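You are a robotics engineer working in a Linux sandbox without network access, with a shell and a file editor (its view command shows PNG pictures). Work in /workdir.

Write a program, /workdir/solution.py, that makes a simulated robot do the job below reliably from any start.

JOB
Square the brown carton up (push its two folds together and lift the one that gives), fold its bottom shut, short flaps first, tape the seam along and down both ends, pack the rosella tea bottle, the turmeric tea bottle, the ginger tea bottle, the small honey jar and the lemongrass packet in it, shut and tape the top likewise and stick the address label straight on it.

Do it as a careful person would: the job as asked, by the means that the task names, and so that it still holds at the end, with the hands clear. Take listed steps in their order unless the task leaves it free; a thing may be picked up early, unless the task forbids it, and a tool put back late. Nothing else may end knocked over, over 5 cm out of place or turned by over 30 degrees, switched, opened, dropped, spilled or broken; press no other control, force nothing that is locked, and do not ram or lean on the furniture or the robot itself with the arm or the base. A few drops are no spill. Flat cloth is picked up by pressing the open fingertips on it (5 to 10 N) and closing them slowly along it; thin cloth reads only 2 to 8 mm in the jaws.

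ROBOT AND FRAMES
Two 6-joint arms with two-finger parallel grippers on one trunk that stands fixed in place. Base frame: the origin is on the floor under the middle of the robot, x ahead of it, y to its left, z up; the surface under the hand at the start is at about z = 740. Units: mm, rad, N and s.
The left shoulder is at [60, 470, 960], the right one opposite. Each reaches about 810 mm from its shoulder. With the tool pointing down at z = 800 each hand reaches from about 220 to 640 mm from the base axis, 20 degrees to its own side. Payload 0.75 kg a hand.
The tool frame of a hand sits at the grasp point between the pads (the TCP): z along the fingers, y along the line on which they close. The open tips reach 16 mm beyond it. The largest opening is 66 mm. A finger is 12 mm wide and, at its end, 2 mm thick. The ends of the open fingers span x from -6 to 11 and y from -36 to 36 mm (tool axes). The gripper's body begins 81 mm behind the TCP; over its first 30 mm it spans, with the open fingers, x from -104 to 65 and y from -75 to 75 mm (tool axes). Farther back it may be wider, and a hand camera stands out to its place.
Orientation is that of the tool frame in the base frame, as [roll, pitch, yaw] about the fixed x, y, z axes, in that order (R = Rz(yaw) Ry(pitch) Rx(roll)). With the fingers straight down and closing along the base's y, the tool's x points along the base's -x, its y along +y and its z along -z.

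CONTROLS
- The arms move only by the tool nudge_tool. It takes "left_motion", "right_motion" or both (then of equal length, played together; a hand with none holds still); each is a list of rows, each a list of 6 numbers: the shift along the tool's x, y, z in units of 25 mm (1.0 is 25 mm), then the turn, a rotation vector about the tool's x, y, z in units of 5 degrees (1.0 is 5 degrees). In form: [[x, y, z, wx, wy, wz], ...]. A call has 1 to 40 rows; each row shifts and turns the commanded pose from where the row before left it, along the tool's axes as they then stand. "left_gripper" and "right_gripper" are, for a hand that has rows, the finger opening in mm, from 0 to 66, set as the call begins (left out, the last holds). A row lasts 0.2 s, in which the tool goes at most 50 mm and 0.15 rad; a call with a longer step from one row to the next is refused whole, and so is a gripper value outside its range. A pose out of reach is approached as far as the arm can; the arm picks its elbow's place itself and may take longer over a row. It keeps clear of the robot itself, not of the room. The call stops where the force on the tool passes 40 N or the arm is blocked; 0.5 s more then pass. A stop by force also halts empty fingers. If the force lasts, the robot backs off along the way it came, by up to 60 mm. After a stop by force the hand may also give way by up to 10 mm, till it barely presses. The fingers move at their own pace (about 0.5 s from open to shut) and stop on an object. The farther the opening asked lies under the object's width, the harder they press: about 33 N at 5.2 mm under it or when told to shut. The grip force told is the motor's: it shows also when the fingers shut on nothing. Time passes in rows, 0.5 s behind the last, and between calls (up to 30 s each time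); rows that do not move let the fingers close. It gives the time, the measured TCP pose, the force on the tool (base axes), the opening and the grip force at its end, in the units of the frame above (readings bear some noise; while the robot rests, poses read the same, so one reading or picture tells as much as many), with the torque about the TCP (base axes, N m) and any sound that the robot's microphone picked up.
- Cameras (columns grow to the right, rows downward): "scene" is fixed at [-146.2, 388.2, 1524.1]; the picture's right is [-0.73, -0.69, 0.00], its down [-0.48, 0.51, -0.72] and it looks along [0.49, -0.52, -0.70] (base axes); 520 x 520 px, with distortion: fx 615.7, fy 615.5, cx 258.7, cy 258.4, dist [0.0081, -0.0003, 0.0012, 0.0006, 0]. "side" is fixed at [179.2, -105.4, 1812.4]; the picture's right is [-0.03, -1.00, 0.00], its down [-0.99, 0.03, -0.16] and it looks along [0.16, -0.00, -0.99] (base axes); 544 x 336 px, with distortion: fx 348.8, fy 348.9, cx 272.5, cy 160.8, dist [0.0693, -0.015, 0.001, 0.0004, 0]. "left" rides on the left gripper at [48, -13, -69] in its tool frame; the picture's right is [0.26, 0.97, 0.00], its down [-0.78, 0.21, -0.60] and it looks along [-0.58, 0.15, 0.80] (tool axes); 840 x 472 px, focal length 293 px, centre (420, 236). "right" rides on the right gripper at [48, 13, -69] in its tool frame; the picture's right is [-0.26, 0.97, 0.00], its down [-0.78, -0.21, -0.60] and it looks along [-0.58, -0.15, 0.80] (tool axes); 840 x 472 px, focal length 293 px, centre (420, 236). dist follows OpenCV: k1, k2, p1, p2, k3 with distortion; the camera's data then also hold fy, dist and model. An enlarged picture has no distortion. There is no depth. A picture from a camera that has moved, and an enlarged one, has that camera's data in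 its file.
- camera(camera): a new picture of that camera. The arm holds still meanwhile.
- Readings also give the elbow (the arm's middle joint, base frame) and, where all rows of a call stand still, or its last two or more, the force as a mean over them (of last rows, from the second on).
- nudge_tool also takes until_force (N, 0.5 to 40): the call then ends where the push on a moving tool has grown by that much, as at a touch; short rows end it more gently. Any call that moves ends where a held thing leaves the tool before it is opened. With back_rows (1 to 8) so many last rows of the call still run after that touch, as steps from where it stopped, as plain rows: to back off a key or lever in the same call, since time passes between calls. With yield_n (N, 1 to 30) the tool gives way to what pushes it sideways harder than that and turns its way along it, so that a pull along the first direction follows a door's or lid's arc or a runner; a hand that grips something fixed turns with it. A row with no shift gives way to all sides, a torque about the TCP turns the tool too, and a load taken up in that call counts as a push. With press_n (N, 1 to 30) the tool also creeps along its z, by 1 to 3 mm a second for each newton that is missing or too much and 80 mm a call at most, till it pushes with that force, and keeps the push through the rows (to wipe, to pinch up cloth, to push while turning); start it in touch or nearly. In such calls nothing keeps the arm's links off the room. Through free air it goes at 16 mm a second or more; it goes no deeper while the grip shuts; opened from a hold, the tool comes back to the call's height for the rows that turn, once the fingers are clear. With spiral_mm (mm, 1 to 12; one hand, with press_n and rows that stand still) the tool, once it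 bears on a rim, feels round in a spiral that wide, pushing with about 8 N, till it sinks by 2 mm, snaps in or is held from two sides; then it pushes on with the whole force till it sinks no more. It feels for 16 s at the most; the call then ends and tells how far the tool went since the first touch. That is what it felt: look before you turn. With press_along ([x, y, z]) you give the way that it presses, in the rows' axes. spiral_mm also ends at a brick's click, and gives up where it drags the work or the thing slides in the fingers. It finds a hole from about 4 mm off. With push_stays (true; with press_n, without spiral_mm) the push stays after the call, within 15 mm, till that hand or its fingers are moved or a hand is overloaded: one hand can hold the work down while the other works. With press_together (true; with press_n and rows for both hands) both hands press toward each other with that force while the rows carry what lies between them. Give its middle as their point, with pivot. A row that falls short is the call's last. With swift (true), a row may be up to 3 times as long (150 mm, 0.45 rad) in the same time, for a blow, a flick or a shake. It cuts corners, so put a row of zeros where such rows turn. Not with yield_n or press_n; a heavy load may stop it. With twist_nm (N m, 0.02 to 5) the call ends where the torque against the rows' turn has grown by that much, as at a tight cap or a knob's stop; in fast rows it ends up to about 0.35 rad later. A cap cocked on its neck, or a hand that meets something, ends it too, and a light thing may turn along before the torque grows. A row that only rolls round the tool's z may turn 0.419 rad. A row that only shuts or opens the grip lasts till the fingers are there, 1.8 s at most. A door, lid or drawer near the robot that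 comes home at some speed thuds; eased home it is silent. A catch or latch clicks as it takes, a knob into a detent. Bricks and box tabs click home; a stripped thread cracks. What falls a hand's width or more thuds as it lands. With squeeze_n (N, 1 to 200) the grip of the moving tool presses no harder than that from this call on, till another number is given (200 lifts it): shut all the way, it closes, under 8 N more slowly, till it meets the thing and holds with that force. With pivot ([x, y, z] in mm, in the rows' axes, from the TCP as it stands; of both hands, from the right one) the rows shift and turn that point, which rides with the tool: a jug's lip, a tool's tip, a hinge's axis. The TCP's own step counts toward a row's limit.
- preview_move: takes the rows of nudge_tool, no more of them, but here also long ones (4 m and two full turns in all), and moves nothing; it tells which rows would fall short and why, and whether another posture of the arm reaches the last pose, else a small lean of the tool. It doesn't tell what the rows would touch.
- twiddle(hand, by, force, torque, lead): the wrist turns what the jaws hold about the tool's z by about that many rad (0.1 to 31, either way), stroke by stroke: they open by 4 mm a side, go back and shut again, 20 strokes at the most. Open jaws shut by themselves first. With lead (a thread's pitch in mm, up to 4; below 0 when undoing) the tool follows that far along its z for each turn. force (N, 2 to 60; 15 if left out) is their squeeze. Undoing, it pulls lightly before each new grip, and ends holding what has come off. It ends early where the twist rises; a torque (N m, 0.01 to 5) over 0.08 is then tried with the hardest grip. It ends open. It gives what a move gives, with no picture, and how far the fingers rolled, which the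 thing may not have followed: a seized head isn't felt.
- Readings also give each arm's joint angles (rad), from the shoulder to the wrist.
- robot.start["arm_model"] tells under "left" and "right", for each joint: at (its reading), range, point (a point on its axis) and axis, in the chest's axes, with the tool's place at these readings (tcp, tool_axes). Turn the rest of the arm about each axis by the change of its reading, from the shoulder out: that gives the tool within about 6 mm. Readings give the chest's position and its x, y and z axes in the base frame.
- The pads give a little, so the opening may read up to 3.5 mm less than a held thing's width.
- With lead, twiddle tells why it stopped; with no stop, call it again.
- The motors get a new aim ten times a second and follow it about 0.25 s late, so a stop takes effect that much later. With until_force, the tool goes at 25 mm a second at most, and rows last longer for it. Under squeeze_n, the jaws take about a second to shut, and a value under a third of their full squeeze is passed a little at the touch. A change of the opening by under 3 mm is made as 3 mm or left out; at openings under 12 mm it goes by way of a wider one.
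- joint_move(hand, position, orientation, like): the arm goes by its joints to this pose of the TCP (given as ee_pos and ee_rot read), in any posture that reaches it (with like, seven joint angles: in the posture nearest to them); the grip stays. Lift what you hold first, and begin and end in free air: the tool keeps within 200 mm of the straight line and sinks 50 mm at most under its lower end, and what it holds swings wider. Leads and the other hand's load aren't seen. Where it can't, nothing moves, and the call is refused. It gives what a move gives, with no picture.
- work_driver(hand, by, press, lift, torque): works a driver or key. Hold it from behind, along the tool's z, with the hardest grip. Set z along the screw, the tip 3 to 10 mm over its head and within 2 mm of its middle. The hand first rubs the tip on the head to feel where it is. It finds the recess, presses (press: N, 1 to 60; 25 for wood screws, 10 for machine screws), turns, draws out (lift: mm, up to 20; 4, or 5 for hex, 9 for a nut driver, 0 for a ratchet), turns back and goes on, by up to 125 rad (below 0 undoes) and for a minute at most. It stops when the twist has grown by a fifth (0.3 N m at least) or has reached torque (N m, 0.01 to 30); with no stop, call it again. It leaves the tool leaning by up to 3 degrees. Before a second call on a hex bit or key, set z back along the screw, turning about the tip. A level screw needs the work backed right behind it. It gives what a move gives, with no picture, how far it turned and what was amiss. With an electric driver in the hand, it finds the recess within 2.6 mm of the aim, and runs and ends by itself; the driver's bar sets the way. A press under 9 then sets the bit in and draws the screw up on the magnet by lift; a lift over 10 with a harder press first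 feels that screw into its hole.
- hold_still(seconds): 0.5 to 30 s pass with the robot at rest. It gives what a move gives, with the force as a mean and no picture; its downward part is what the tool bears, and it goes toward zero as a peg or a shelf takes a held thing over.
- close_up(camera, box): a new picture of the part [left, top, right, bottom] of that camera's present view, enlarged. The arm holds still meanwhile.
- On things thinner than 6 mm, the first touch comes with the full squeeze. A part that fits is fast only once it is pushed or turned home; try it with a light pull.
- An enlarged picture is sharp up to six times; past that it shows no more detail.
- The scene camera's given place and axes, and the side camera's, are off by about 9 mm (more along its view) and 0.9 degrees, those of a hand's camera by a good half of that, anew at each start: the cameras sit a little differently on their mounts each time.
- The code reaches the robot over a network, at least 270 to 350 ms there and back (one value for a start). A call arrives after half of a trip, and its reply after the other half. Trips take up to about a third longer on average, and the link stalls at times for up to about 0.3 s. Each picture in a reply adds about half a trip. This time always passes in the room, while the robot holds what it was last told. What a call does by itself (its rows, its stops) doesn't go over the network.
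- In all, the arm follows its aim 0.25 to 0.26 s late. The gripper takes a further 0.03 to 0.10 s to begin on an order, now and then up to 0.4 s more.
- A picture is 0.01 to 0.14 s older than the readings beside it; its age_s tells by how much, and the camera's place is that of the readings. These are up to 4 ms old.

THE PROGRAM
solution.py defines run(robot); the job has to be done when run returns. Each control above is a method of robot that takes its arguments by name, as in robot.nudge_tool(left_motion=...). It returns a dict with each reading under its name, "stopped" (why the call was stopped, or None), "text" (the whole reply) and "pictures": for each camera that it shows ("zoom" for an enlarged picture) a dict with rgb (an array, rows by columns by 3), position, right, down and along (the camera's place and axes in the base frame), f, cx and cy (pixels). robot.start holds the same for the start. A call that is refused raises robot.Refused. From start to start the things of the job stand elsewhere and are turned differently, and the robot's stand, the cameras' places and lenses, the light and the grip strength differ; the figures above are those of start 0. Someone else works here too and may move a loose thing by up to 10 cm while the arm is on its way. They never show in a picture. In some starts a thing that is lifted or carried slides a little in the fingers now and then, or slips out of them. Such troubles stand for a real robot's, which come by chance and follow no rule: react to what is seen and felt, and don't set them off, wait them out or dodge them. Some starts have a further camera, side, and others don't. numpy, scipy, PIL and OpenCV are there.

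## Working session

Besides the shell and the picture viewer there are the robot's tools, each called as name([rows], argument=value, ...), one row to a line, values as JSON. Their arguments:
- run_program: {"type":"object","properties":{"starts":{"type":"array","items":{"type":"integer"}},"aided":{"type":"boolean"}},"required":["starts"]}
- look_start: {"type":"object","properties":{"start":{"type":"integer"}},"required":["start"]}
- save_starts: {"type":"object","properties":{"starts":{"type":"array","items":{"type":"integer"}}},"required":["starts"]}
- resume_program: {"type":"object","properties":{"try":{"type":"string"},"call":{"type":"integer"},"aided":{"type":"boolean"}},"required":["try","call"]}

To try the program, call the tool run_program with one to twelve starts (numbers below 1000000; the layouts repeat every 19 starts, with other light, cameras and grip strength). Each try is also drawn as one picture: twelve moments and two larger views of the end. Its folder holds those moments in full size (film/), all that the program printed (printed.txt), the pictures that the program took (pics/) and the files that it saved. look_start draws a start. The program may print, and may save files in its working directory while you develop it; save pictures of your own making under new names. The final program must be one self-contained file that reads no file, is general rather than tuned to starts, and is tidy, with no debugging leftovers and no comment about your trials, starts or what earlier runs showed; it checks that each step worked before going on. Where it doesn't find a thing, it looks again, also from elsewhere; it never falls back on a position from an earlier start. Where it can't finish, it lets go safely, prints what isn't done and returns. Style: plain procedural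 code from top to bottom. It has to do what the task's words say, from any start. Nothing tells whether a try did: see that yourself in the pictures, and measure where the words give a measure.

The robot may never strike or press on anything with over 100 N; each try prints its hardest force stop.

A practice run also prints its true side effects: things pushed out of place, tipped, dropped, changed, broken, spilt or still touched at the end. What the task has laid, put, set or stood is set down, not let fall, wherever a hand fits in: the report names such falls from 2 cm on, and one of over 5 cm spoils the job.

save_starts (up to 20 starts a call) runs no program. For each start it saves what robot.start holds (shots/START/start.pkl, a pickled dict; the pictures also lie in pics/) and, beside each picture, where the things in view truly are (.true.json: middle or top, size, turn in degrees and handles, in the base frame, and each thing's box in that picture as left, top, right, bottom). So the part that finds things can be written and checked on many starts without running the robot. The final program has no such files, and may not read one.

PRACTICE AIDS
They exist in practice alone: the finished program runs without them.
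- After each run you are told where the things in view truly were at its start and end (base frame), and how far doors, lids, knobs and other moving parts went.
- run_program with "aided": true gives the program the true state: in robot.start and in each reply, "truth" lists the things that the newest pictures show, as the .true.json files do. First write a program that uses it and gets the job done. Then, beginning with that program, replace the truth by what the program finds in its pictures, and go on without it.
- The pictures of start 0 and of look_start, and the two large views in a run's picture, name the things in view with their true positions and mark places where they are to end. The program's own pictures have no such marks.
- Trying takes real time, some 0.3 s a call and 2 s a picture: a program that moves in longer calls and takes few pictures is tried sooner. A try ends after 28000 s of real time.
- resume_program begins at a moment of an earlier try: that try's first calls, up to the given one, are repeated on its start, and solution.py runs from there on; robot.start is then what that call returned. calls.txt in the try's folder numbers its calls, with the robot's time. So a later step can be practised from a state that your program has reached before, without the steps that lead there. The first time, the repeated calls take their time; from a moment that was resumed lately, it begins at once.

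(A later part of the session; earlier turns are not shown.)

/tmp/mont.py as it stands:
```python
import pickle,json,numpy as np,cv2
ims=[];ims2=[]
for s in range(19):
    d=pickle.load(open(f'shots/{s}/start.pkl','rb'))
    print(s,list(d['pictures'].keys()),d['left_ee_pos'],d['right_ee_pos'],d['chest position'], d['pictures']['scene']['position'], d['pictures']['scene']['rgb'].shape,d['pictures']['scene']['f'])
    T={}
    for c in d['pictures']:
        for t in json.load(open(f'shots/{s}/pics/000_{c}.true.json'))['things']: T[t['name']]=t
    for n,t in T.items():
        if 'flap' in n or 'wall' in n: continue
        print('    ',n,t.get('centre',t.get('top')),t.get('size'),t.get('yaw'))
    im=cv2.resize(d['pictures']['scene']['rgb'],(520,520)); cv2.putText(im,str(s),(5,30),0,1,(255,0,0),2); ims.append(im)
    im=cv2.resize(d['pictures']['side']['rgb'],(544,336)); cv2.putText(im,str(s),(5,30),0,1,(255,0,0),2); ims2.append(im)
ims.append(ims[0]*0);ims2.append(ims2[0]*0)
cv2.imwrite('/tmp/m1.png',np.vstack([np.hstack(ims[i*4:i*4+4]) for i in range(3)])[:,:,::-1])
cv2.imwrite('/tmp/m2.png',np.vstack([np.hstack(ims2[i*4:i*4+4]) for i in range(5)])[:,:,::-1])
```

run_program(starts=[14,33,6], aided=true)

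```text
start 14: the program ran to its end; ended at 57 s after 34 calls; force stops 1, the hardest at 49 N; side effects: none; picture: runs/019_start14/film.png
truly, at the start (base frame, mm): brown carton middle [363.0, -75.0, 742.0], turned -90.0 degrees; rosella tea bottle middle [421.0, 278.0, 795.0], turned 113.0 degrees; brown carton inside top [303.0, -75.0, 818.0], turned -90.0 degrees; turmeric tea bottle middle [247.0, 180.0, 795.0], turned -92.0 degrees; ginger tea bottle middle [251.0, 255.0, 795.0], turned -106.0 degrees; small honey jar middle [316.0, 140.0, 772.0], turned 88.0 degrees; lemongrass packet middle [334.0, 259.0, 770.0], turned 87.0 degrees; address label middle [478.0, 175.0, 815.0], turned -90.0 degrees; brown carton left wall middle [363.0, -40.0, 748.0], turned to 2.0 degrees (shut 90.0, open 0.0); brown carton left bottom flap middle [263.0, -40.0, 748.0], turned to 0.0 degrees (shut 90.0, open 0.0); brown carton front bottom flap middle [259.0, -75.0, 742.0], turned to 0.0 degrees (shut 90.0, open 0.0); brown carton left top flap middle [463.0, -40.0, 748.0], turned to 0.0 degrees (shut 90.0, open 0.0); brown carton front top flap middle [467.0, -75.0, 742.0], turned to 0.0 degrees (shut 90.0, open 0.0); brown carton back wall middle [363.0, -225.0, 751.0], turned to 178.0 degrees (shut 90.0, open 0.0); brown carton back bottom flap middle [259.0, -225.0, 751.0], turned to 0.0 degrees (shut 90.0, open 0.0); brown carton back top flap middle [467.0, -225.0, 751.0], turned to 0.0 degrees (shut 90.0, open 0.0)
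truly, at the end (base frame, mm): brown carton middle [372.0, -57.0, 742.0], turned -91.0 degrees; rosella tea bottle middle [421.0, 278.0, 795.0], turned 113.0 degrees; brown carton inside top [312.0, -56.0, 819.0], turned -91.0 degrees; turmeric tea bottle middle [247.0, 180.0, 795.0], turned -92.0 degrees; ginger tea bottle middle [251.0, 255.0, 795.0], turned -106.0 degrees; small honey jar middle [316.0, 140.0, 772.0], turned 88.0 degrees; lemongrass packet middle [334.0, 259.0, 770.0], turned 87.0 degrees; address label middle [478.0, 175.0, 815.0], turned -90.0 degrees; brown carton left wall middle [372.0, -22.0, 748.0], turned to 2.0 degrees (shut 90.0, open 0.0); brown carton right wall middle [368.0, -242.0, 744.0], turned to 2.0 degrees (shut 90.0, open 0.0); brown carton left bottom flap middle [272.0, -20.0, 748.0], turned to 0.0 degrees (shut 90.0, open 0.0); blue tape gun middle [372.0, -472.0, 769.0], turned 10.0 degrees; brown carton back wall middle [369.0, -207.0, 751.0], turned to 178.0 degrees (shut 90.0, open 0.0); brown carton right bottom flap middle [268.0, -240.0, 744.0], turned to 0.0 degrees (shut 90.0, open 0.0); brown carton left top flap middle [472.0, -24.0, 748.0], turned to 0.0 degrees (shut 90.0, open 0.0); brown carton right top flap middle [468.0, -244.0, 744.0], turned to 0.0 degrees (shut 90.0, open 0.0)
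truly, parts that move: brown carton left wall turns from 90 (shut) to 0 (open) degrees: 2 at the start, 2 to 2 on the way, 2 at the end; brown carton left bottom flap turns from 90 (shut) to 0 (open) degrees: 0 at the start, 0 to 0 on the way, 0 at the end; brown carton front bottom flap turns from 90 (shut) to 0 (open) degrees: 0 at the start, 0 to 0 on the way, -0 at the end; brown carton left top flap turns from 90 (shut) to 0 (open) degrees: 0 at the start, 0 to 0 on the way, 0 at the end; brown carton front top flap turns from 90 (shut) to 0 (open) degrees: 0 at the start, 0 to 0 on the way, -0 at the end; brown carton back wall turns from 90 (shut) to 0 (open) degrees: 178 at the start, 178 to 178 on the way, 178 at the end; brown carton back bottom flap turns from 90 (shut) to 0 (open) degrees: 0 at the start, 0 to 0 on the way, 0 at the end; brown carton back top flap turns from 90 (shut) to 0 (open) degrees: 0 at the start, 0 to 0 on the way, 0 at the end

start 33: the program ran to its end; ended at 46 s after 23 calls; force stops 2, the hardest at 54 N; side effects: none; picture: runs/019_start33/film.png
truly, at the start (base frame, mm): brown carton middle [363.0, -75.0, 742.0], turned -90.0 degrees; rosella tea bottle middle [421.0, 278.0, 795.0], turned 113.0 degrees; brown carton inside top [303.0, -75.0, 818.0], turned -90.0 degrees; turmeric tea bottle middle [247.0, 180.0, 795.0], turned -92.0 degrees; ginger tea bottle middle [251.0, 255.0, 795.0], turned -106.0 degrees; small honey jar middle [316.0, 140.0, 772.0], turned 88.0 degrees; lemongrass packet middle [334.0, 259.0, 770.0], turned 87.0 degrees; address label middle [478.0, 175.0, 815.0], turned -90.0 degrees; brown carton left wall middle [363.0, -40.0, 748.0], turned to 2.0 degrees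 (shut 90.0, open 0.0); brown carton left bottom flap middle [263.0, -40.0, 748.0], turned to 0.0 degrees (shut 90.0, open 0.0); brown carton front bottom flap middle [259.0, -75.0, 742.0], turned to 0.0 degrees (shut 90.0, open 0.0); brown carton left top flap middle [463.0, -40.0, 748.0], turned to 0.0 degrees (shut 90.0, open 0.0); brown carton front top flap middle [467.0, -75.0, 742.0], turned to 0.0 degrees (shut 90.0, open 0.0); brown carton back wall middle [363.0, -225.0, 751.0], turned to 178.0 degrees (shut 90.0, open 0.0); brown carton back bottom flap middle [259.0, -225.0, 751.0], turned to 0.0 degrees (shut 90.0, open 0.0); label feeder middle [504.0, 175.0, 777.0], turned -90.0 degrees
truly, at the end (base frame, mm): brown carton middle [434.0, -54.0, 742.0], turned -95.0 degrees; rosella tea bottle middle [421.0, 278.0, 795.0], turned 113.0 degrees; brown carton inside top [375.0, -48.0, 818.0], turned -95.0 degrees; turmeric tea bottle middle [247.0, 180.0, 795.0], turned -92.0 degrees; ginger tea bottle middle [251.0, 255.0, 795.0], turned -106.0 degrees; small honey jar middle [316.0, 140.0, 772.0], turned 88.0 degrees; lemongrass packet middle [334.0, 259.0, 770.0], turned 87.0 degrees; address label middle [478.0, 175.0, 815.0], turned -90.0 degrees; brown carton left wall middle [437.0, -19.0, 748.0], turned to 2.0 degrees (shut 90.0, open 0.0); brown carton left bottom flap middle [338.0, -9.0, 748.0], turned to 0.0 degrees (shut 90.0, open 0.0); brown carton front bottom flap middle [330.0, -44.0, 742.0], turned to 0.0 degrees (shut 90.0, open 0.0); brown carton right bottom flap middle [317.0, -229.0, 744.0], turned to -0.0 degrees (shut 90.0, open 0.0); brown carton left top flap middle [537.0, -28.0, 748.0], turned to 0.0 degrees (shut 90.0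, open 0.0); brown carton front top flap middle [537.0, -63.0, 742.0], turned to 0.0 degrees (shut 90.0, open 0.0); brown carton back bottom flap middle [317.0, -193.0, 751.0], turned to 0.4 degrees (shut 90.0, open 0.0); brown carton right wall middle [417.0, -238.0, 744.0], turned to 2.0 degrees (shut 90.0, open 0.0)
truly, parts that move: brown carton left wall turns from 90 (shut) to 0 (open) degrees: 2 at the start, 2 to 2 on the way, 2 at the end; brown carton left bottom flap turns from 90 (shut) to 0 (open) degrees: 0 at the start, 0 to 0 on the way, 0 at the end; brown carton front bottom flap turns from 90 (shut) to 0 (open) degrees: 0 at the start, 0 to 0 on the way, 0 at the end; brown carton left top flap turns from 90 (shut) to 0 (open) degrees: 0 at the start, 0 to 0 on the way, 0 at the end; brown carton front top flap turns from 90 (shut) to 0 (open) degrees: 0 at the start, 0 to 0 on the way, 0 at the end; brown carton back wall turns from 90 (shut) to 0 (open) degrees: 178 at the start, 178 to 178 on the way, 178 at the end; brown carton back bottom flap turns from 90 (shut) to 0 (open) degrees: 0 at the start, 0 to 0.4 on the way, 0.4 at the end; brown carton back top flap turns from 90 (shut) to 0 (open) degrees: 0 at the start, 0 to 0 on the way, 0 at the end

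start 6: the program ran to its end; ended at 67 s after 28 calls; force stops 0; side effects: order gun is still touched; picture: runs/019_start6/film.png
truly, at the start (base frame, mm): brown carton middle [363.0, -175.0, 742.0], turned -90.0 degrees; rosella tea bottle middle [500.0, -28.0, 795.0], turned 103.0 degrees; brown carton inside top [303.0, -175.0, 818.0], turned -90.0 degrees; turmeric tea bottle middle [288.0, 209.0, 795.0], turned 49.0 degrees; ginger tea bottle middle [360.0, 232.0, 795.0], turned -72.0 degrees; small honey jar middle [352.0, -26.0, 772.0], turned -101.0 degrees; lemongrass packet middle [356.0, 114.0, 770.0], turned 95.0 degrees; address label middle [478.0, 75.0, 815.0], turned -90.0 degrees; brown carton left wall middle [363.0, -140.0, 748.0], turned to 2.0 degrees (shut 90.0, open 0.0); brown carton left bottom flap middle [263.0, -140.0, 748.0], turned to 0.0 degrees (shut 90.0, open 0.0); brown carton front bottom flap middle [259.0, -175.0, 742.0], turned to 0.0 degrees (shut 90.0, open 0.0); brown carton left top flap middle [463.0, -140.0, 748.0], turned to 0.0 degrees (shut 90.0, open 0.0); brown carton front top flap middle [467.0, -175.0, 742.0], turned to 0.0 degrees (shut 90.0, open 0.0); brown carton back wall middle [363.0, -325.0, 751.0], turned to 178.0 degrees (shut 90.0, open 0.0); brown carton back bottom flap middle [259.0, -325.0, 751.0], turned to 0.0 degrees (shut 90.0, open 0.0); brown carton right wall middle [363.0, -360.0, 744.0], turned to 2.0 degrees (shut 90.0, open 0.0)
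truly, at the end (base frame, mm): brown carton middle [363.0, -175.0, 742.0], turned -90.0 degrees; rosella tea bottle middle [500.0, -28.0, 795.0], turned 103.0 degrees; brown carton inside top [303.0, -175.0, 818.0], turned -90.0 degrees; turmeric tea bottle middle [288.0, 209.0, 795.0], turned 49.0 degrees; ginger tea bottle middle [360.0, 232.0, 795.0], turned -72.0 degrees; small honey jar middle [352.0, -26.0, 772.0], turned -101.0 degrees; lemongrass packet middle [356.0, 114.0, 770.0], turned 95.0 degrees; address label middle [478.0, 75.0, 815.0], turned -90.0 degrees; blue tape gun middle [370.0, -358.0, 944.0], turned 43.0 degrees; brown carton left bottom flap middle [263.0, -140.0, 748.0], turned to 0.0 degrees (shut 90.0, open 0.0); brown carton left wall middle [363.0, -140.0, 748.0], turned to 2.0 degrees (shut 90.0, open 0.0); label feeder middle [504.0, 75.0, 777.0], turned -90.0 degrees; brown carton front bottom flap middle [259.0, -175.0, 742.0], turned to 0.0 degrees (shut 90.0, open 0.0); brown carton left top flap middle [463.0, -140.0, 748.0], turned to 0.0 degrees (shut 90.0, open 0.0); brown carton back wall middle [363.0, -325.0, 751.0], turned to 178.0 degrees (shut 90.0, open 0.0); brown carton right wall middle [363.0, -360.0, 744.0], turned to 2.0 degrees (shut 90.0, open 0.0)
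truly, parts that move: brown carton left wall turns from 90 (shut) to 0 (open) degrees: 2 at the start, 2 to 2 on the way, 2 at the end; brown carton left bottom flap turns from 90 (shut) to 0 (open) degrees: 0 at the start, 0 to 0 on the way, 0 at the end; brown carton front bottom flap turns from 90 (shut) to 0 (open) degrees: 0 at the start, 0 to 0 on the way, 0 at the end; brown carton left top flap turns from 90 (shut) to 0 (open) degrees: 0 at the start, 0 to 0 on the way, 0 at the end; brown carton front top flap turns from 90 (shut) to 0 (open) degrees: 0 at the start, 0 to 0 on the way, 0 at the end; brown carton back wall turns from 90 (shut) to 0 (open) degrees: 178 at the start, 178 to 178 on the way, 178 at the end; brown carton back bottom flap turns from 90 (shut) to 0 (open) degrees: 0 at the start, 0 to 0 on the way, 0 at the end; brown carton right wall turns from 90 (shut) to 0 (open) degrees: 2 at the start, 2 to 2 on the way, 2 at the end
```

```bash
cd /workdir/dev; ./log; ./mont.py -c 5 -w 380 'z?' 'h?' 'r*' 'i?'
```

```text
## /workdir/runs/019_start14
over t=8 |l [363 52 884] e=[0.1 0.4 -1.3] F=[-6 7 1] g=50 |r [363 -358 806] e=[0.2 -0.7 0.7] F=[0 0 4] g=50
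l t=12 |l [354 61 755] e=[0. 0. 0.] F=[-2 2 4] g=50 STOP stopped in row 13 (left hand): the force on the tool passed its limit at 49 N (the reading
touch t=14 |r [367 -358 760] e=[4.1 -0.4 8.2] F=[-8 -4 20] g=51
hov t=16 |r [366 -355 771] e=[3.3 0.1 4.4] F=[3 1 -6] g=50
in t=17 |r [366 -344 770] e=[2.5 -0.2 3.3] F=[-4 -2 4] g=50
in t=19 |r [365 -323 766] e=[2.1 3.4 3.6] F=[-5 -3 6] g=50
 C=[365 -67 746] -91/2 lw=2
push t=21 |l [354 61 755] e=[0.5 0.2 -0.1] F=[0 0 1] g=47 |r [359 -304 768] e=[-4. 22. 4.7] F=[-5 -1 2] g=50
 C=[367 -62 745] -92/2 lw=2 rw=2
lift t=23 |l [354 61 755] e=[0.5 0.2 -0.1] F=[0 0 0] g=47 |r [354 -292 786] e=[-9.2 34.2 8.4] F=[2 1 -5] g=50
 C=[368 -61 742] -92/0 lw=2 rw=2
lift t=25 |l [354 61 755] e=[0.5 0.2 -0.1] F=[0 0 1] g=47 |r [348 -281 793] e=[-14.5 45.8 10.] F=[1 1 -5] g=50
 C=[368 -61 742] -92/0 lw=2 rw=2
hov t=30 |r [363 -341 772] e=[4.3 0. 4.3] F=[6 1 -4] g=50
in t=31 |r [362 -331 771] e=[3.3 -1.4 3.4] F=[-5 -1 2] g=50
in t=33 |r [361 -312 768] e=[1.8 0. 4.1] F=[-5 -5 6] g=50
 C=[369 -57 744] -92/1 lw=2 rw=2
push t=35 |l [355 62 755] e=[1.9 1.1 0.1] F=[0 0 1] g=47 |r [355 -290 770] e=[-4. 22.6 6.2] F=[-4 -2 2] g=50
 C=[370 -57 744] -93/1 lw=2 rw=2
lift t=37 |l [355 62 755] e=[1.9 1.1 0.1] F=[1 -2 0] g=47 |r [349 -279 788] e=[-10. 33.1 8.3] F=[-1 0 -6] g=50
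 C=[370 -57 744] -93/1 lw=2 rw=2
lift t=38 |l [355 62 755] e=[1.9 1.1 0.1] F=[1 0 0] g=47 |r [344 -267 795] e=[-15.5 45.3 10.6] F=[0 0 -6] g=50
 C=[370 -57 744] -93/1 lw=2 rw=2
hov t=43 |r [360 -338 770] e=[4.4 -0.8 4.9] F=[1 -1 3] g=50
in t=45 |r [358 -325 768] e=[2.9 -0.2 3.6] F=[-5 -2 3] g=50
in t=46 |r [360 -316 767] e=[2.7 -7.4 5.6] F=[-11 -13 14] g=51
 C=[370 -56 744] -92/1 lw=2 rw=2
push t=49 |l [362 68 756] e=[8.4 6.5 0.7] F=[1 4 6] g=47 |r [361 -307 768] e=[3.7 0.7 6.4] F=[-6 -18 12] g=50
 C=[375 -51 745] -93/1 lw=2 rw=2
lift t=50 |l [355 62 756] e=[1.5 0.8 0.9] F=[1 0 1] g=47 |r [346 -275 784] e=[-10.6 32.9 8.] F=[1 0 -6] g=50
 C=[372 -56 744] -91/1 lw=2 rw=2
lift t=52 |l [355 62 756] e=[1.5 0.8 0.9] F=[0 0 1] g=47 |r [342 -264 791] e=[-15.3 44.5 9.7] F=[0 1 -7] g=50
 C=[372 -56 744] -91/1 lw=2 rw=2
 C=[372 -57 742] -91/0 lw=2
## /workdir/runs/019_start33
drag t=11 |r [404 -94 769] e=[-8.9 0.9 0.7] F=[-12 -10 24] g=66
l t=22 |l [384 -49 764] e=[0. 0. 0.] F=[1 -1 3] g=66 STOP stopped in row 10 (left hand): the force on the tool passed its limit at 40 N (the reading
touch t=25 |r [286 -312 763] e=[0. 0. 0.] F=[0 0 1] g=0 STOP stopped in row 10 (right hand): the force on the tool passed its limit at 54 N (the readin
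hov t=26 |r [282 -313 768] e=[1.2 0.3 2.] F=[3 1 -5] g=0
in t=28 |r [280 -294 769] e=[-1.1 6.2 3.1] F=[-4 -3 1] g=0
 C=[434 -54 742] -95/0 bb=0.4 lw=2
a5 t=29 |r [282 -291 775] e=[-0.1 9.2 4.1] F=[2 2 -4] g=0
 C=[434 -54 742] -95/0 bb=0.4 lw=2
a10 t=31 |r [282 -290 781] e=[-0.1 9.9 4.3] F=[1 1 -5] g=0
 C=[434 -54 742] -95/0 bb=0.4 lw=2
a20 t=32 |r [284 -291 791] e=[-1.3 8.9 3.9] F=[-2 0 -5] g=0
 C=[434 -54 742] -95/0 bb=0.4 lw=2
a35 t=34 |r [292 -290 805] e=[-1.2 9.7 4.] F=[-2 0 -7] g=0
 C=[434 -54 742] -95/0 bb=0.4 lw=2
a50 t=35 |r [302 -289 817] e=[-1.5 11. 3.8] F=[0 1 -6] g=0
 C=[434 -54 742] -95/0 bb=0.4 lw=2
a65 t=37 |r [313 -289 825] e=[-3.9 10.8 3.3] F=[-4 -2 -1] g=0
 C=[434 -54 742] -95/0 bb=0.4 lw=2
 C=[434 -54 742] -95/0 bb=0.4 lw=2
released C=[434 -54 742] -95/0 bb=0.4 lw=2
 C=[434 -54 742] -95/0 bb=0.4 lw=2
## /workdir/runs/019_start6
at t=9 |r [272 -607 770] e=[0.9 -1. 1.] F=[1 -1 3] g=66
over t=27 |r [362 -162 1074] e=[-0.9 -1.5 2.] F=[-7 -7 -9] g=22
 gun [369.0, -136.0, 953.0] 54.0 89 [[367.0, -156.0, 1046.0]]
level t=29 |r [362 -161 1074] e=[-1.1 -1. 1.5] F=[-6 -7 -8] g=22
 gun [367.0, -136.0, 953.0] 85.0 90 [[367.0, -156.0, 1046.0]]
press t=39 |r [362 -161 1027] e=[-1.3 -0.7 1.9] F=[5 6 10] g=22
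 gun [367.0, -136.0, 906.0] 89.0 90 [[366.0, -156.0, 999.0]]
roll t=42 |r [360 -207 1029] e=[-2.5 3.2 3.2] F=[4 6 9] g=22
 gun [366.0, -180.0, 908.0] 87.0 90 [[366.0, -201.0, 1001.0]]
lean t=46 |r [360 -376 985] e=[-2.7 -0.7 -4.] F=[0 0 2] g=22
 gun [373.0, -286.0, 905.0] 89.0 90 [[371.0, -360.0, 965.0]]
roll t=49 |r [360 -425 986] e=[-2.8 0.9 -3.3] F=[-7 3 -3] g=22
 gun [373.0, -335.0, 905.0] 89.0 90 [[371.0, -409.0, 966.0]]
lean- t=59 |r [362 -208 995] e=[-1.4 -0.1 -3.8] F=[-5 -5 0] g=22
 gun [365.0, -234.0, 874.0] -90.0 90 [[366.0, -214.0, 967.0]]
roll t=61 |r [360 -255 994] e=[-3.1 2.8 -4.9] F=[7 8 1] g=22
 gun [364.0, -281.0, 873.0] -90.0 90 [[364.0, -261.0, 966.0]]
up t=66 |r [362 -381 1066] e=[-1. -0.6 0.1] F=[8 4 -2] g=22
 gun [370.0, -358.0, 944.0] 43.0 89 [[368.0, -377.0, 1038.0]]
 C=[363 -175 742] -90/0 lw=2 rw=2
['/workdir/runs/019_start6', '/workdir/runs/019_start14', '/workdir/runs/019_start33'] 13
```

View /tmp/a.png

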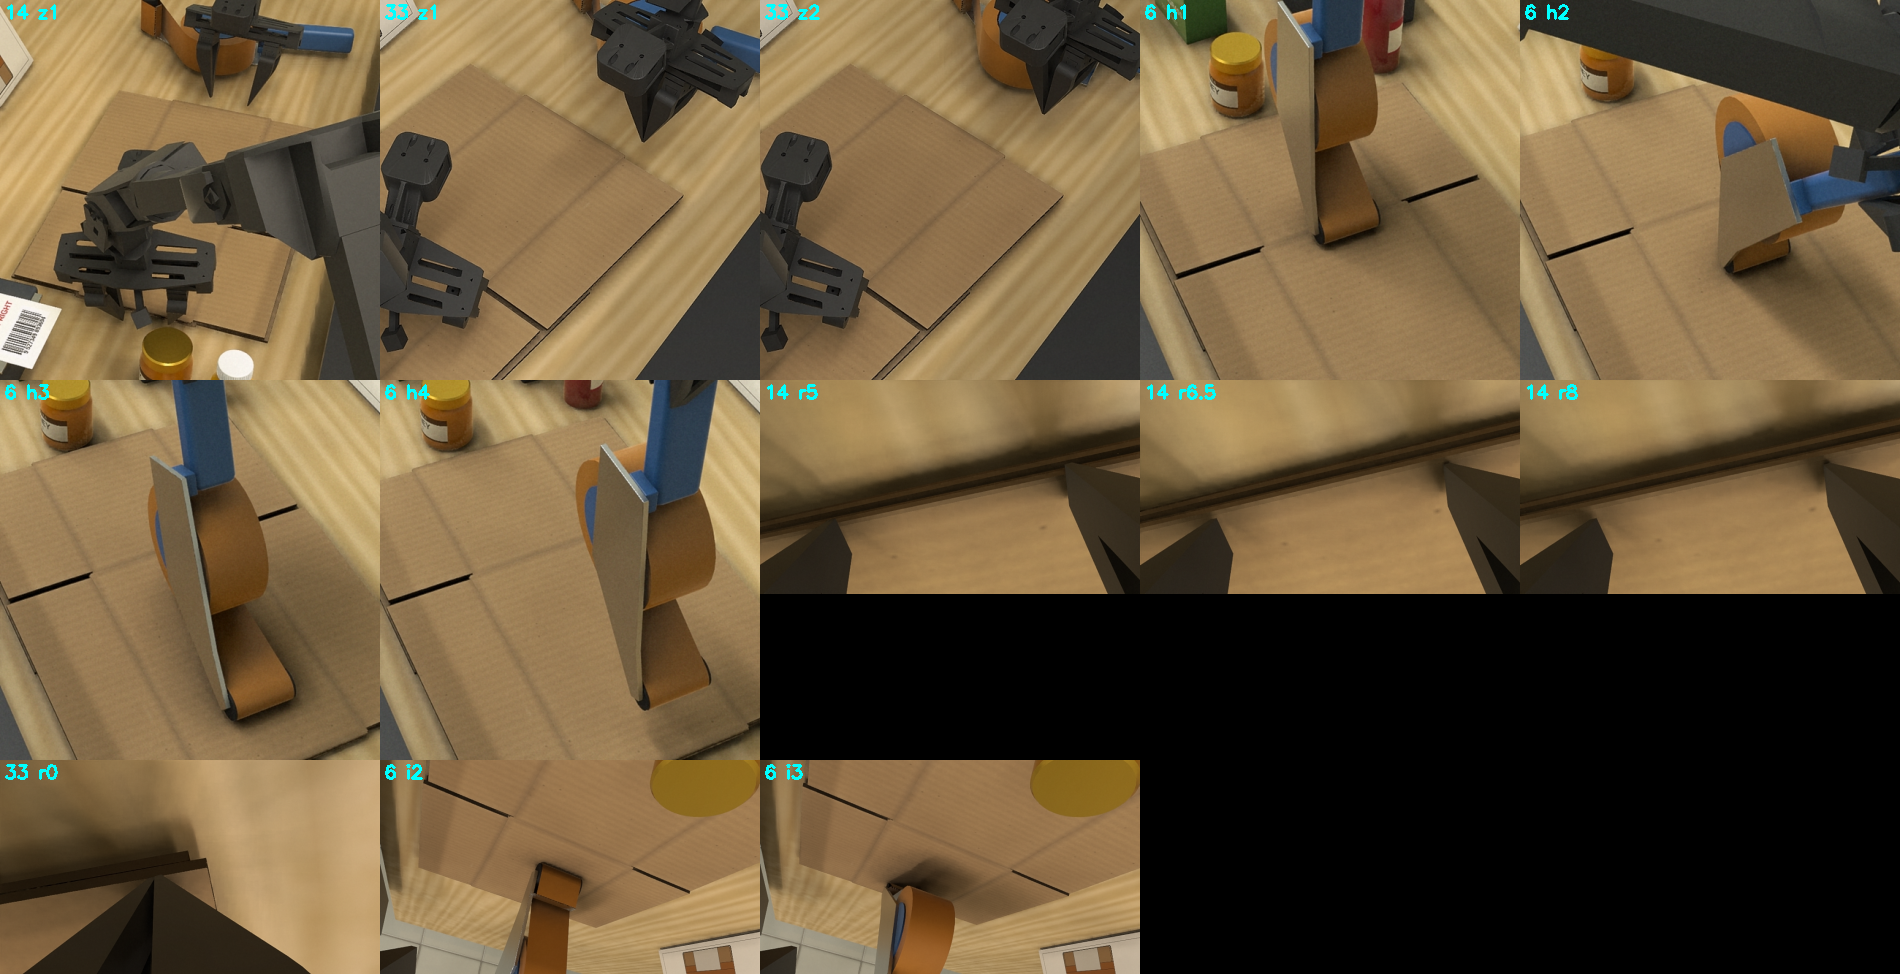

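```bash
cd /workdir; ls; ls dev
```

```text
__pycache__
dev
pics
runs
shots
solution.py
start0
build.sh
common.py
dbg.py
e1.py
e2.py
e3.py
e4.py
e5.py
e6.py
e7.py
fit.py
fit2.py
ids.py
lay.py
lib.py
log
mkid.py
mont.py
plat.py
tail.py
vis0.py
```

```bash
cd /workdir/dev; cat lib.py; cat dbg.py; cat common.py; cat build.sh; cat tail.py
```

```text
import math
import numpy as np
import cv2
from scipy.spatial.transform import Rotation as Rot

TABLE = 740.0
X, Y, Z = np.eye(3)
rad = math.radians
deg = math.degrees
G = {"cmd": {}, "aim": {}, "way": {}, "push": {}, "load": {"left": None, "right": None}, "now": None, "robot": None}
SHOULDER = {"left": np.array([60.0, 470.0, 960.0]), "right": np.array([60.0, -470.0, 960.0])}


class Trouble(Exception):
    pass


def unit(v):
    v = np.asarray(v, float)
    return v / np.linalg.norm(v)


def rotv(axis, angle):
    return Rot.from_rotvec(unit(axis) * angle).as_matrix()


def pose(p, R=None):
    T = np.eye(4)
    T[:3, 3] = p
    if R is not None:
        T[:3, :3] = R
    return T


def at(T, p):
    return np.asarray(p, float) @ T[:3, :3].T + T[:3, 3]


def inv(T):
    return pose(-T[:3, :3].T @ T[:3, 3], T[:3, :3].T)


def shifted(T, d):
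    return pose(T[:3, 3] + np.asarray(d, float), T[:3, :3])


def axes(z, x):
    """Tool axes with the fingers along z and the camera's side toward x."""
    z = unit(z)
    x = unit(np.asarray(x, float) - np.dot(x, z) * z)
    return np.column_stack([x, np.cross(z, x), z])


def down(heading, lean=0.0):
    """Fingers down, the back of the hand toward heading, the tips leaning that way."""
    h = np.array([math.cos(heading), math.sin(heading), 0.0])
    return axes(-Z * math.cos(lean) + h * math.sin(lean), -h * math.cos(lean) - Z * math.sin(lean))


def blend(A, B, t):
    w = Rot.from_matrix(A[:3, :3].T @ B[:3, :3]).as_rotvec()
    return pose(A[:3, 3] + t * (B[:3, 3] - A[:3, 3]), A[:3, :3] @ Rot.from_rotvec(w * t).as_matrix())


def turn_between(A, B):
    return Rot.from_matrix(A[:3, :3].T @ B[:3, :3]).magnitude()


def Rx(a):
    c, s = math.cos(a), math.sin(a)
    return np.array([[1, 0, 0], [0, c, -s], [0, s, c]])


def Ry(a):
    c, s = math.cos(a), math.sin(a)
    return np.array([[c, 0, s], [0, 1, 0], [-s, 0, c]])


def Rz(a):
    c, s = math.cos(a), math.sin(a)
    return np.array([[c, -s, 0], [s, c, 0], [0, 0, 1]])


UPPER, FORE, HAND, BEND = 305.9, 300.0, 199.7, 0.1974
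LIMITS = np.array([[-3.054, 3.054], [-1.815, 1.221], [0.2, 3.106], [-3.054, 3.054], [-1.832, 2.199], [-3.054, 3.054]])
STIFFNESS = np.array([67.0, 200.0, 240.0, 80.0, 140.0, 10.0])
TOOL = np.array([[0, 0, 1], [0, 1, 0], [-1, 0, 0]], float)


def fk(hand, q):
    """Tool pose, elbow and wrist for the six joint angles."""
    s = -1 if hand == "left" else 1
    R = Rz(s * q[0])
    elbow = SHOULDER[hand] + R @ Ry(q[1] + BEND) @ Z * UPPER
    R = R @ Ry(q[1] + q[2] - math.pi / 2)
    wrist = elbow + R @ X * FORE
    R = R @ Rx(s * q[3]) @ Ry(q[4]) @ Rx(s * q[5])
    return pose(wrist + R @ X * HAND, R @ TOOL), elbow, wrist


def ik(hand, T, flip=False):
    """Joint angles (elbow up) for a tool pose, or None where the wrist cannot get there."""
    s = -1 if hand == "left" else 1
    w = T[:3, 3] - T[:3, 2] * HAND - SHOULDER[hand]
    d = np.linalg.norm(w)
    if not 60 < d < UPPER + FORE:
        return None
    heading = math.atan2(w[1], w[0])
    up = math.atan2(math.hypot(w[0], w[1]), w[2]) - math.acos((UPPER ** 2 + d * d - FORE ** 2) / (2 * UPPER * d))
    q1 = up - BEND
    q2 = math.pi - math.acos((UPPER ** 2 + FORE ** 2 - d * d) / (2 * UPPER * FORE)) + BEND
    M = (Rz(heading) @ Ry(q1 + q2 - math.pi / 2)).T @ T[:3, :3] @ TOOL.T
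    k = -1 if flip else 1
    q4 = k * math.acos(np.clip(M[0, 0], -1, 1))
    q3 = math.atan2(k * M[1, 0], -k * M[2, 0])
    q5 = math.atan2(k * M[0, 1], k * M[0, 2])
    return np.array([s * heading, q1, q2, s * q3, q4, s * q5])


def follow(hand, poses, q, margin=0.02):
    """The joints along a path from q on, or None if it leaves their range or makes the wrist jump."""
    out = []
    for T in poses:
        options = [a for a in (ik(hand, T), ik(hand, T, True)) if a is not None]
        if not options:
            return None
        new = min(options, key=lambda a: np.abs(a - q).sum())
        if np.abs(new - q).max() > 1.2 or (new < LIMITS[:, 0] + margin).any() or (new > LIMITS[:, 1] - margin).any():
            G["why"] = (len(out), q.round(2).tolist(), new.round(2).tolist())
            return None
        q = new
        out.append(q)
    return np.array(out)


def joints(hand):
    return np.delete(np.array(G["now"][hand + "_joint angles"]), 2)


def tool(hand):
    now = G["now"]
    return pose(now[hand + "_ee_pos"], Rot.from_euler("xyz", now[hand + "_ee_rot"]).as_matrix())


def force(hand):
    return np.array(G["now"][hand + "_contact_force"])


def gap(hand):
    return G["now"][hand + "_finger_gap"]


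def call(name, **args):
    reply = getattr(G["robot"], name)(**args)
    if "left_ee_pos" in reply:
        G["now"] = reply
    G["last"] = reply
    return reply


def jacobian(hand, q, point=(0, 0, 0)):
    """How a point that rides with the tool shifts (mm) and turns for each joint's turn."""
    T = fk(hand, q)[0]
    moved = [fk(hand, q + 1e-5 * e)[0] for e in np.eye(6)]
    return np.array([np.r_[at(M, point) - at(T, point), Rot.from_matrix(M[:3, :3] @ T[:3, :3].T).as_rotvec()] for M in moved]).T / 1e-5


def lag(hand, q, way):
    """How far the joints rest off their command, by sag and friction, after turning that way (-1 to 1)."""
    T, elbow, wrist = fk(hand, q)
    turn = q[0] * (-1 if hand == "left" else 1)
    e, w, t = ((p - SHOULDER[hand]) @ [math.cos(turn), math.sin(turn), 0] for p in (elbow, wrist, T[:3, 3]))
    upper, fore = (0.5 * e + w + 0.3 * t) / 1.8, (w + 0.4 * t) / 1.4 - e
    sag = np.array([0, 52e-6 * upper, 24e-6 * fore, 0, 0, 0])
    friction = np.array([0.0025, 38e-6 * abs(upper), 24e-6 * abs(fore), 0.002, 0.0035, 0.001])
    return sag - friction * way


def give(hand, q, push):
    """The joints' lead that makes the tool push with that force (N), its load's weight borne."""
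    torque = jacobian(hand, q)[:3].T @ push if np.any(push) else np.zeros(6)
    if G["load"][hand]:
        weight, point = G["load"][hand]
        torque += jacobian(hand, q, point)[2] * weight
    return torque / 1000 / STIFFNESS


def count(a, b, step, turn):
    return max(1, math.ceil(np.linalg.norm(b[:3, 3] - a[:3, 3]) / step), math.ceil(turn_between(a, b) / turn))


def rows(start, poses):
    out = []
    for T in poses:
        D = inv(start) @ T
        out.append([float(v) for v in np.r_[D[:3, 3] / 25, Rot.from_matrix(D[:3, :3]).as_rotvec() / rad(5)]])
        start = T
    return out


def per_hand(value, hand, default=None):
    return value.get(hand, default) if isinstance(value, dict) else default if value is None else value


def move(left=None, right=None, step=25.0, turn=0.11, grip=None, push=None, rest=0, **options):
    """Straight moves through the given poses; two hands' lists are played side by side.

    The commands lead the poses by the joints' sag and friction and by what the push at the end takes."""
    goals = {h: g if isinstance(g, list) else [g] for h, g in (("left", left), ("right", right)) if g is not None}
    poses = {h: [G["aim"][h]] for h in goals}
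    for i in range(max(len(g) for g in goals.values())):
        ends = {h: (poses[h][-1], g[min(i, len(g) - 1)]) for h, g in goals.items()}
        n = max(count(a, b, step, turn) for a, b in ends.values())
        for h, (a, b) in ends.items():
            poses[h] += [blend(a, b, (k + 1) / n) for k in range(n)]
    plan = {}
    for h in goals:
        qs = follow(h, poses[h] + [poses[h][-1]] * rest, joints(h))
        if qs is None:
            raise Trouble(f"the {h} hand cannot reach {np.round(poses[h][-1][:3, 3])}")
        way, before, after = G["way"][h], G["push"][h], np.array(per_hand(push, h, np.zeros(3)), float)
        plan[h] = []
        for k in range(1, len(qs)):
            way = np.clip(way + (qs[k] - qs[k - 1]) / 0.001, -1, 1)
            now = before + (after - before) * min(1, k / min(3, len(qs) - 1))
            q = qs[k] - lag(h, qs[k], way) + give(h, qs[k], now)
            plan[h].append((fk(h, q)[0], fk(h, qs[k])[0], way, now))
    for i in range(0, len(plan[h]), 40):
        args = dict(options)
        for h in plan:
            args[h + "_motion"] = rows(G["cmd"][h], [p[0] for p in plan[h][i:i + 40]])
            if per_hand(grip, h) is not None:
                args[h + "_gripper"] = float(per_hand(grip, h))
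        reply = call("nudge_tool", **args)
        reply["stopped"] = reply["stopped"] or next((k for k in reply if "out of reach" in k), None)
        if reply["stopped"]:
            forget()
            return reply["stopped"]
        for h in plan:
            G["cmd"][h], G["aim"][h], G["way"][h], G["push"][h] = plan[h][i:i + 40][-1]
    return None


def forget():
    """After a stop the commands are where the hands are."""
    for h in SHOULDER:
        G["cmd"][h], G["aim"][h], G["way"][h], G["push"][h] = tool(h), tool(h), np.zeros(6), np.zeros(3)


def mv(hand, goal, **options):
    return move(**{hand: goal}, **options)


def rel(hand, shift, **options):
    return mv(hand, shifted(G["aim"][hand], shift), **options)


def arc(hand, goal):
    """Poses from the present aim to the goal with the joints turning evenly."""
    a, b = ik(hand, G["aim"][hand]), ik(hand, goal)
    if a is None or b is None:
        raise Trouble(f"the {hand} hand cannot reach {np.round(goal[:3, 3])}")
    n = max(1, math.ceil(np.abs(b - a).max() / 0.1))
    return [fk(hand, a + (b - a) * (i + 1) / n)[0] for i in range(n)]


def travel(left=None, right=None, **options):
    goals = {h: arc(h, g) for h, g in (("left", left), ("right", right)) if g is not None}
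    return move(**goals, step=36, turn=0.12, **options)


def swing(hand, T, flip=False):
    q = ik(hand, T, flip)
    way = np.sign(q - joints(hand))
    C = fk(hand, q - lag(hand, q, way))[0]
    call("joint_move", hand=hand, position=[float(v) for v in C[:3, 3]],
         orientation=[float(v) for v in Rot.from_matrix(C[:3, :3]).as_euler("xyz")],
         like=[float(v) for v in np.insert(q, 2, 0)])
    G["cmd"][hand], G["aim"][hand], G["way"][hand], G["push"][hand] = C, T, way, np.zeros(3)


def begin(robot):
    G["robot"] = robot
    G["now"] = G["last"] = robot.start
    if "left_ee_pos" not in robot.start:
        call("hold_still", seconds=0.5)
    forget()
_log=open("log.txt","w")
_print=print
def print(*a):
    _print(*a,file=_log,flush=True)
import time, pickle, json
np.set_printoptions(precision=1, suppress=True, linewidth=200)
def snap(name, cam="scene", box=None):
    r = call("close_up", camera=cam, box=box) if box else call("camera", camera=cam)
    p = r["pictures"]["zoom" if box else cam]
    cv2.imwrite(name + ".png", p["rgb"][:, :, ::-1])
    json.dump(dict({k: (v.tolist() if hasattr(v, "tolist") else v) for k, v in p.items() if k != "rgb"}, truth=r.get("truth"), now={k: v for k, v in G["now"].items() if k.startswith(("left", "right"))}), open(name + ".json", "w"))
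    return p
def truth(name=None):
    d = {t["name"]: t for t in G["last"].get("truth", [])}
    return d if name is None else d.get(name) or next((t for n, t in d.items() if n.endswith(name)), None)
def st(tag="", hands=("left", "right")):
    s = f"{tag} t={G['now']['time_s']:.0f}"
    for h in hands:
        T = tool(h); C = G["aim"][h]
        s += f" |{h[0]} {T[:3,3].round().astype(int)} e={T[:3,3]-C[:3,3]} F={force(h).round().astype(int)} g={gap(h):.0f}"
    if G["now"]["stopped"]: s += " STOP " + str(G["now"]["stopped"])[:90]
    extra=[k for k in G["now"] if not k.startswith(("left_","right_","chest","left joints","right joints","stop")) and k not in("stopped","text","time_s","truth","pictures","arm_model")]
    for k in extra: s+=f" <{k}: {G['now'][k]}>"
    print(s)
def cs(tag=""):
    d = truth(); s = tag
    c = d.get("brown carton")
    if c: s += f" C={np.array(c['centre']).astype(int)} {c['yaw']:g}/{c['tilt']}"
    for n, t in sorted(d.items()):
        if "now" in t and t["now"] and "back wall" not in n:
            w = n.split()[2:]
            s += " " + w[0][0] + w[1][0] + f"={t['now']:g}"
    print(s)

def handview(name, hand, cam="scene", r=130, back=90):
    zoom(name, at(tool(hand), [0, 0, -back]), r, cam)
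def zoom(name, P, r=200, cam="scene"):
    c = CAMS.get(cam) or snap("tmp", cam)
    if cam in ("scene", "side"): CAMS[cam] = c
    d = np.asarray(P) - c["position"]; z = d @ c["along"]
    u = c["cx"] + c["f"] * (d @ c["right"]) / z; v = c["cy"] + c["f"] * (d @ c["down"]) / z
    H, W = c["rgb"].shape[:2]; k = min(c["f"] * r / z, H / 2); kw = k * W / H
    u = np.clip(u, kw, W - kw); v = np.clip(v, k, H - k)
    return snap(name, cam, [int(u - kw), int(v - k), int(u + kw), int(v + k)])
CAMS = {}
REC = []
_call = call
def call(name, **args):
    if REC: REC[-1]["G"] = state()
    r = _call(name, **args)
    REC.append({"name": name, "args": args, "reply": {k: v for k, v in r.items() if k not in ("pictures", "text")}})
    return r

def state():
    import copy
    return copy.deepcopy({k: v for k, v in G.items() if k not in ("robot", "now", "last")})
def tip(p,z,R): return pose(np.r_[p[:2],z]-16*R[:,2],R)
def CF():
    c=truth('brown carton'); return pose(c['centre'],Rz(rad(c['yaw'])))
def gs(tag):
    st(tag,['right']); g=truth('tape gun')
    if g: print('   gun',g['centre'],g['yaw'],g['tilt'],g['handles'])
    for n,t in truth().items():
        if 'tape' in n and 'gun' not in n: print('   ',t)
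def feel(hand,T,depth=8):
    """lower onto a surface expected at T; returns offset of touch from T"""
    mv(hand,[shifted(T,[0,0,12]),shifted(T,[0,0,-depth])],step=6)
    return tool(hand)[2,3]-T[2,3]
#!/bin/sh
# usage: build.sh exp.py  -> solution.py
cd /workdir/dev; cat lib.py dbg.py "$@" tail.py > ../solution.py; python3 -m py_compile ../solution.py

_run = run
def run(robot):
    try:
        _run(robot)
    except Exception:
        import traceback
        print([l.strip()[:150] for l in traceback.format_exc().splitlines() if not set(l)<=set(" ~^") and 'File' not in l][3:], G.get("why"))
    if REC: REC[-1]["G"] = state()
    pickle.dump(REC, open("rec.pkl", "wb"))
```

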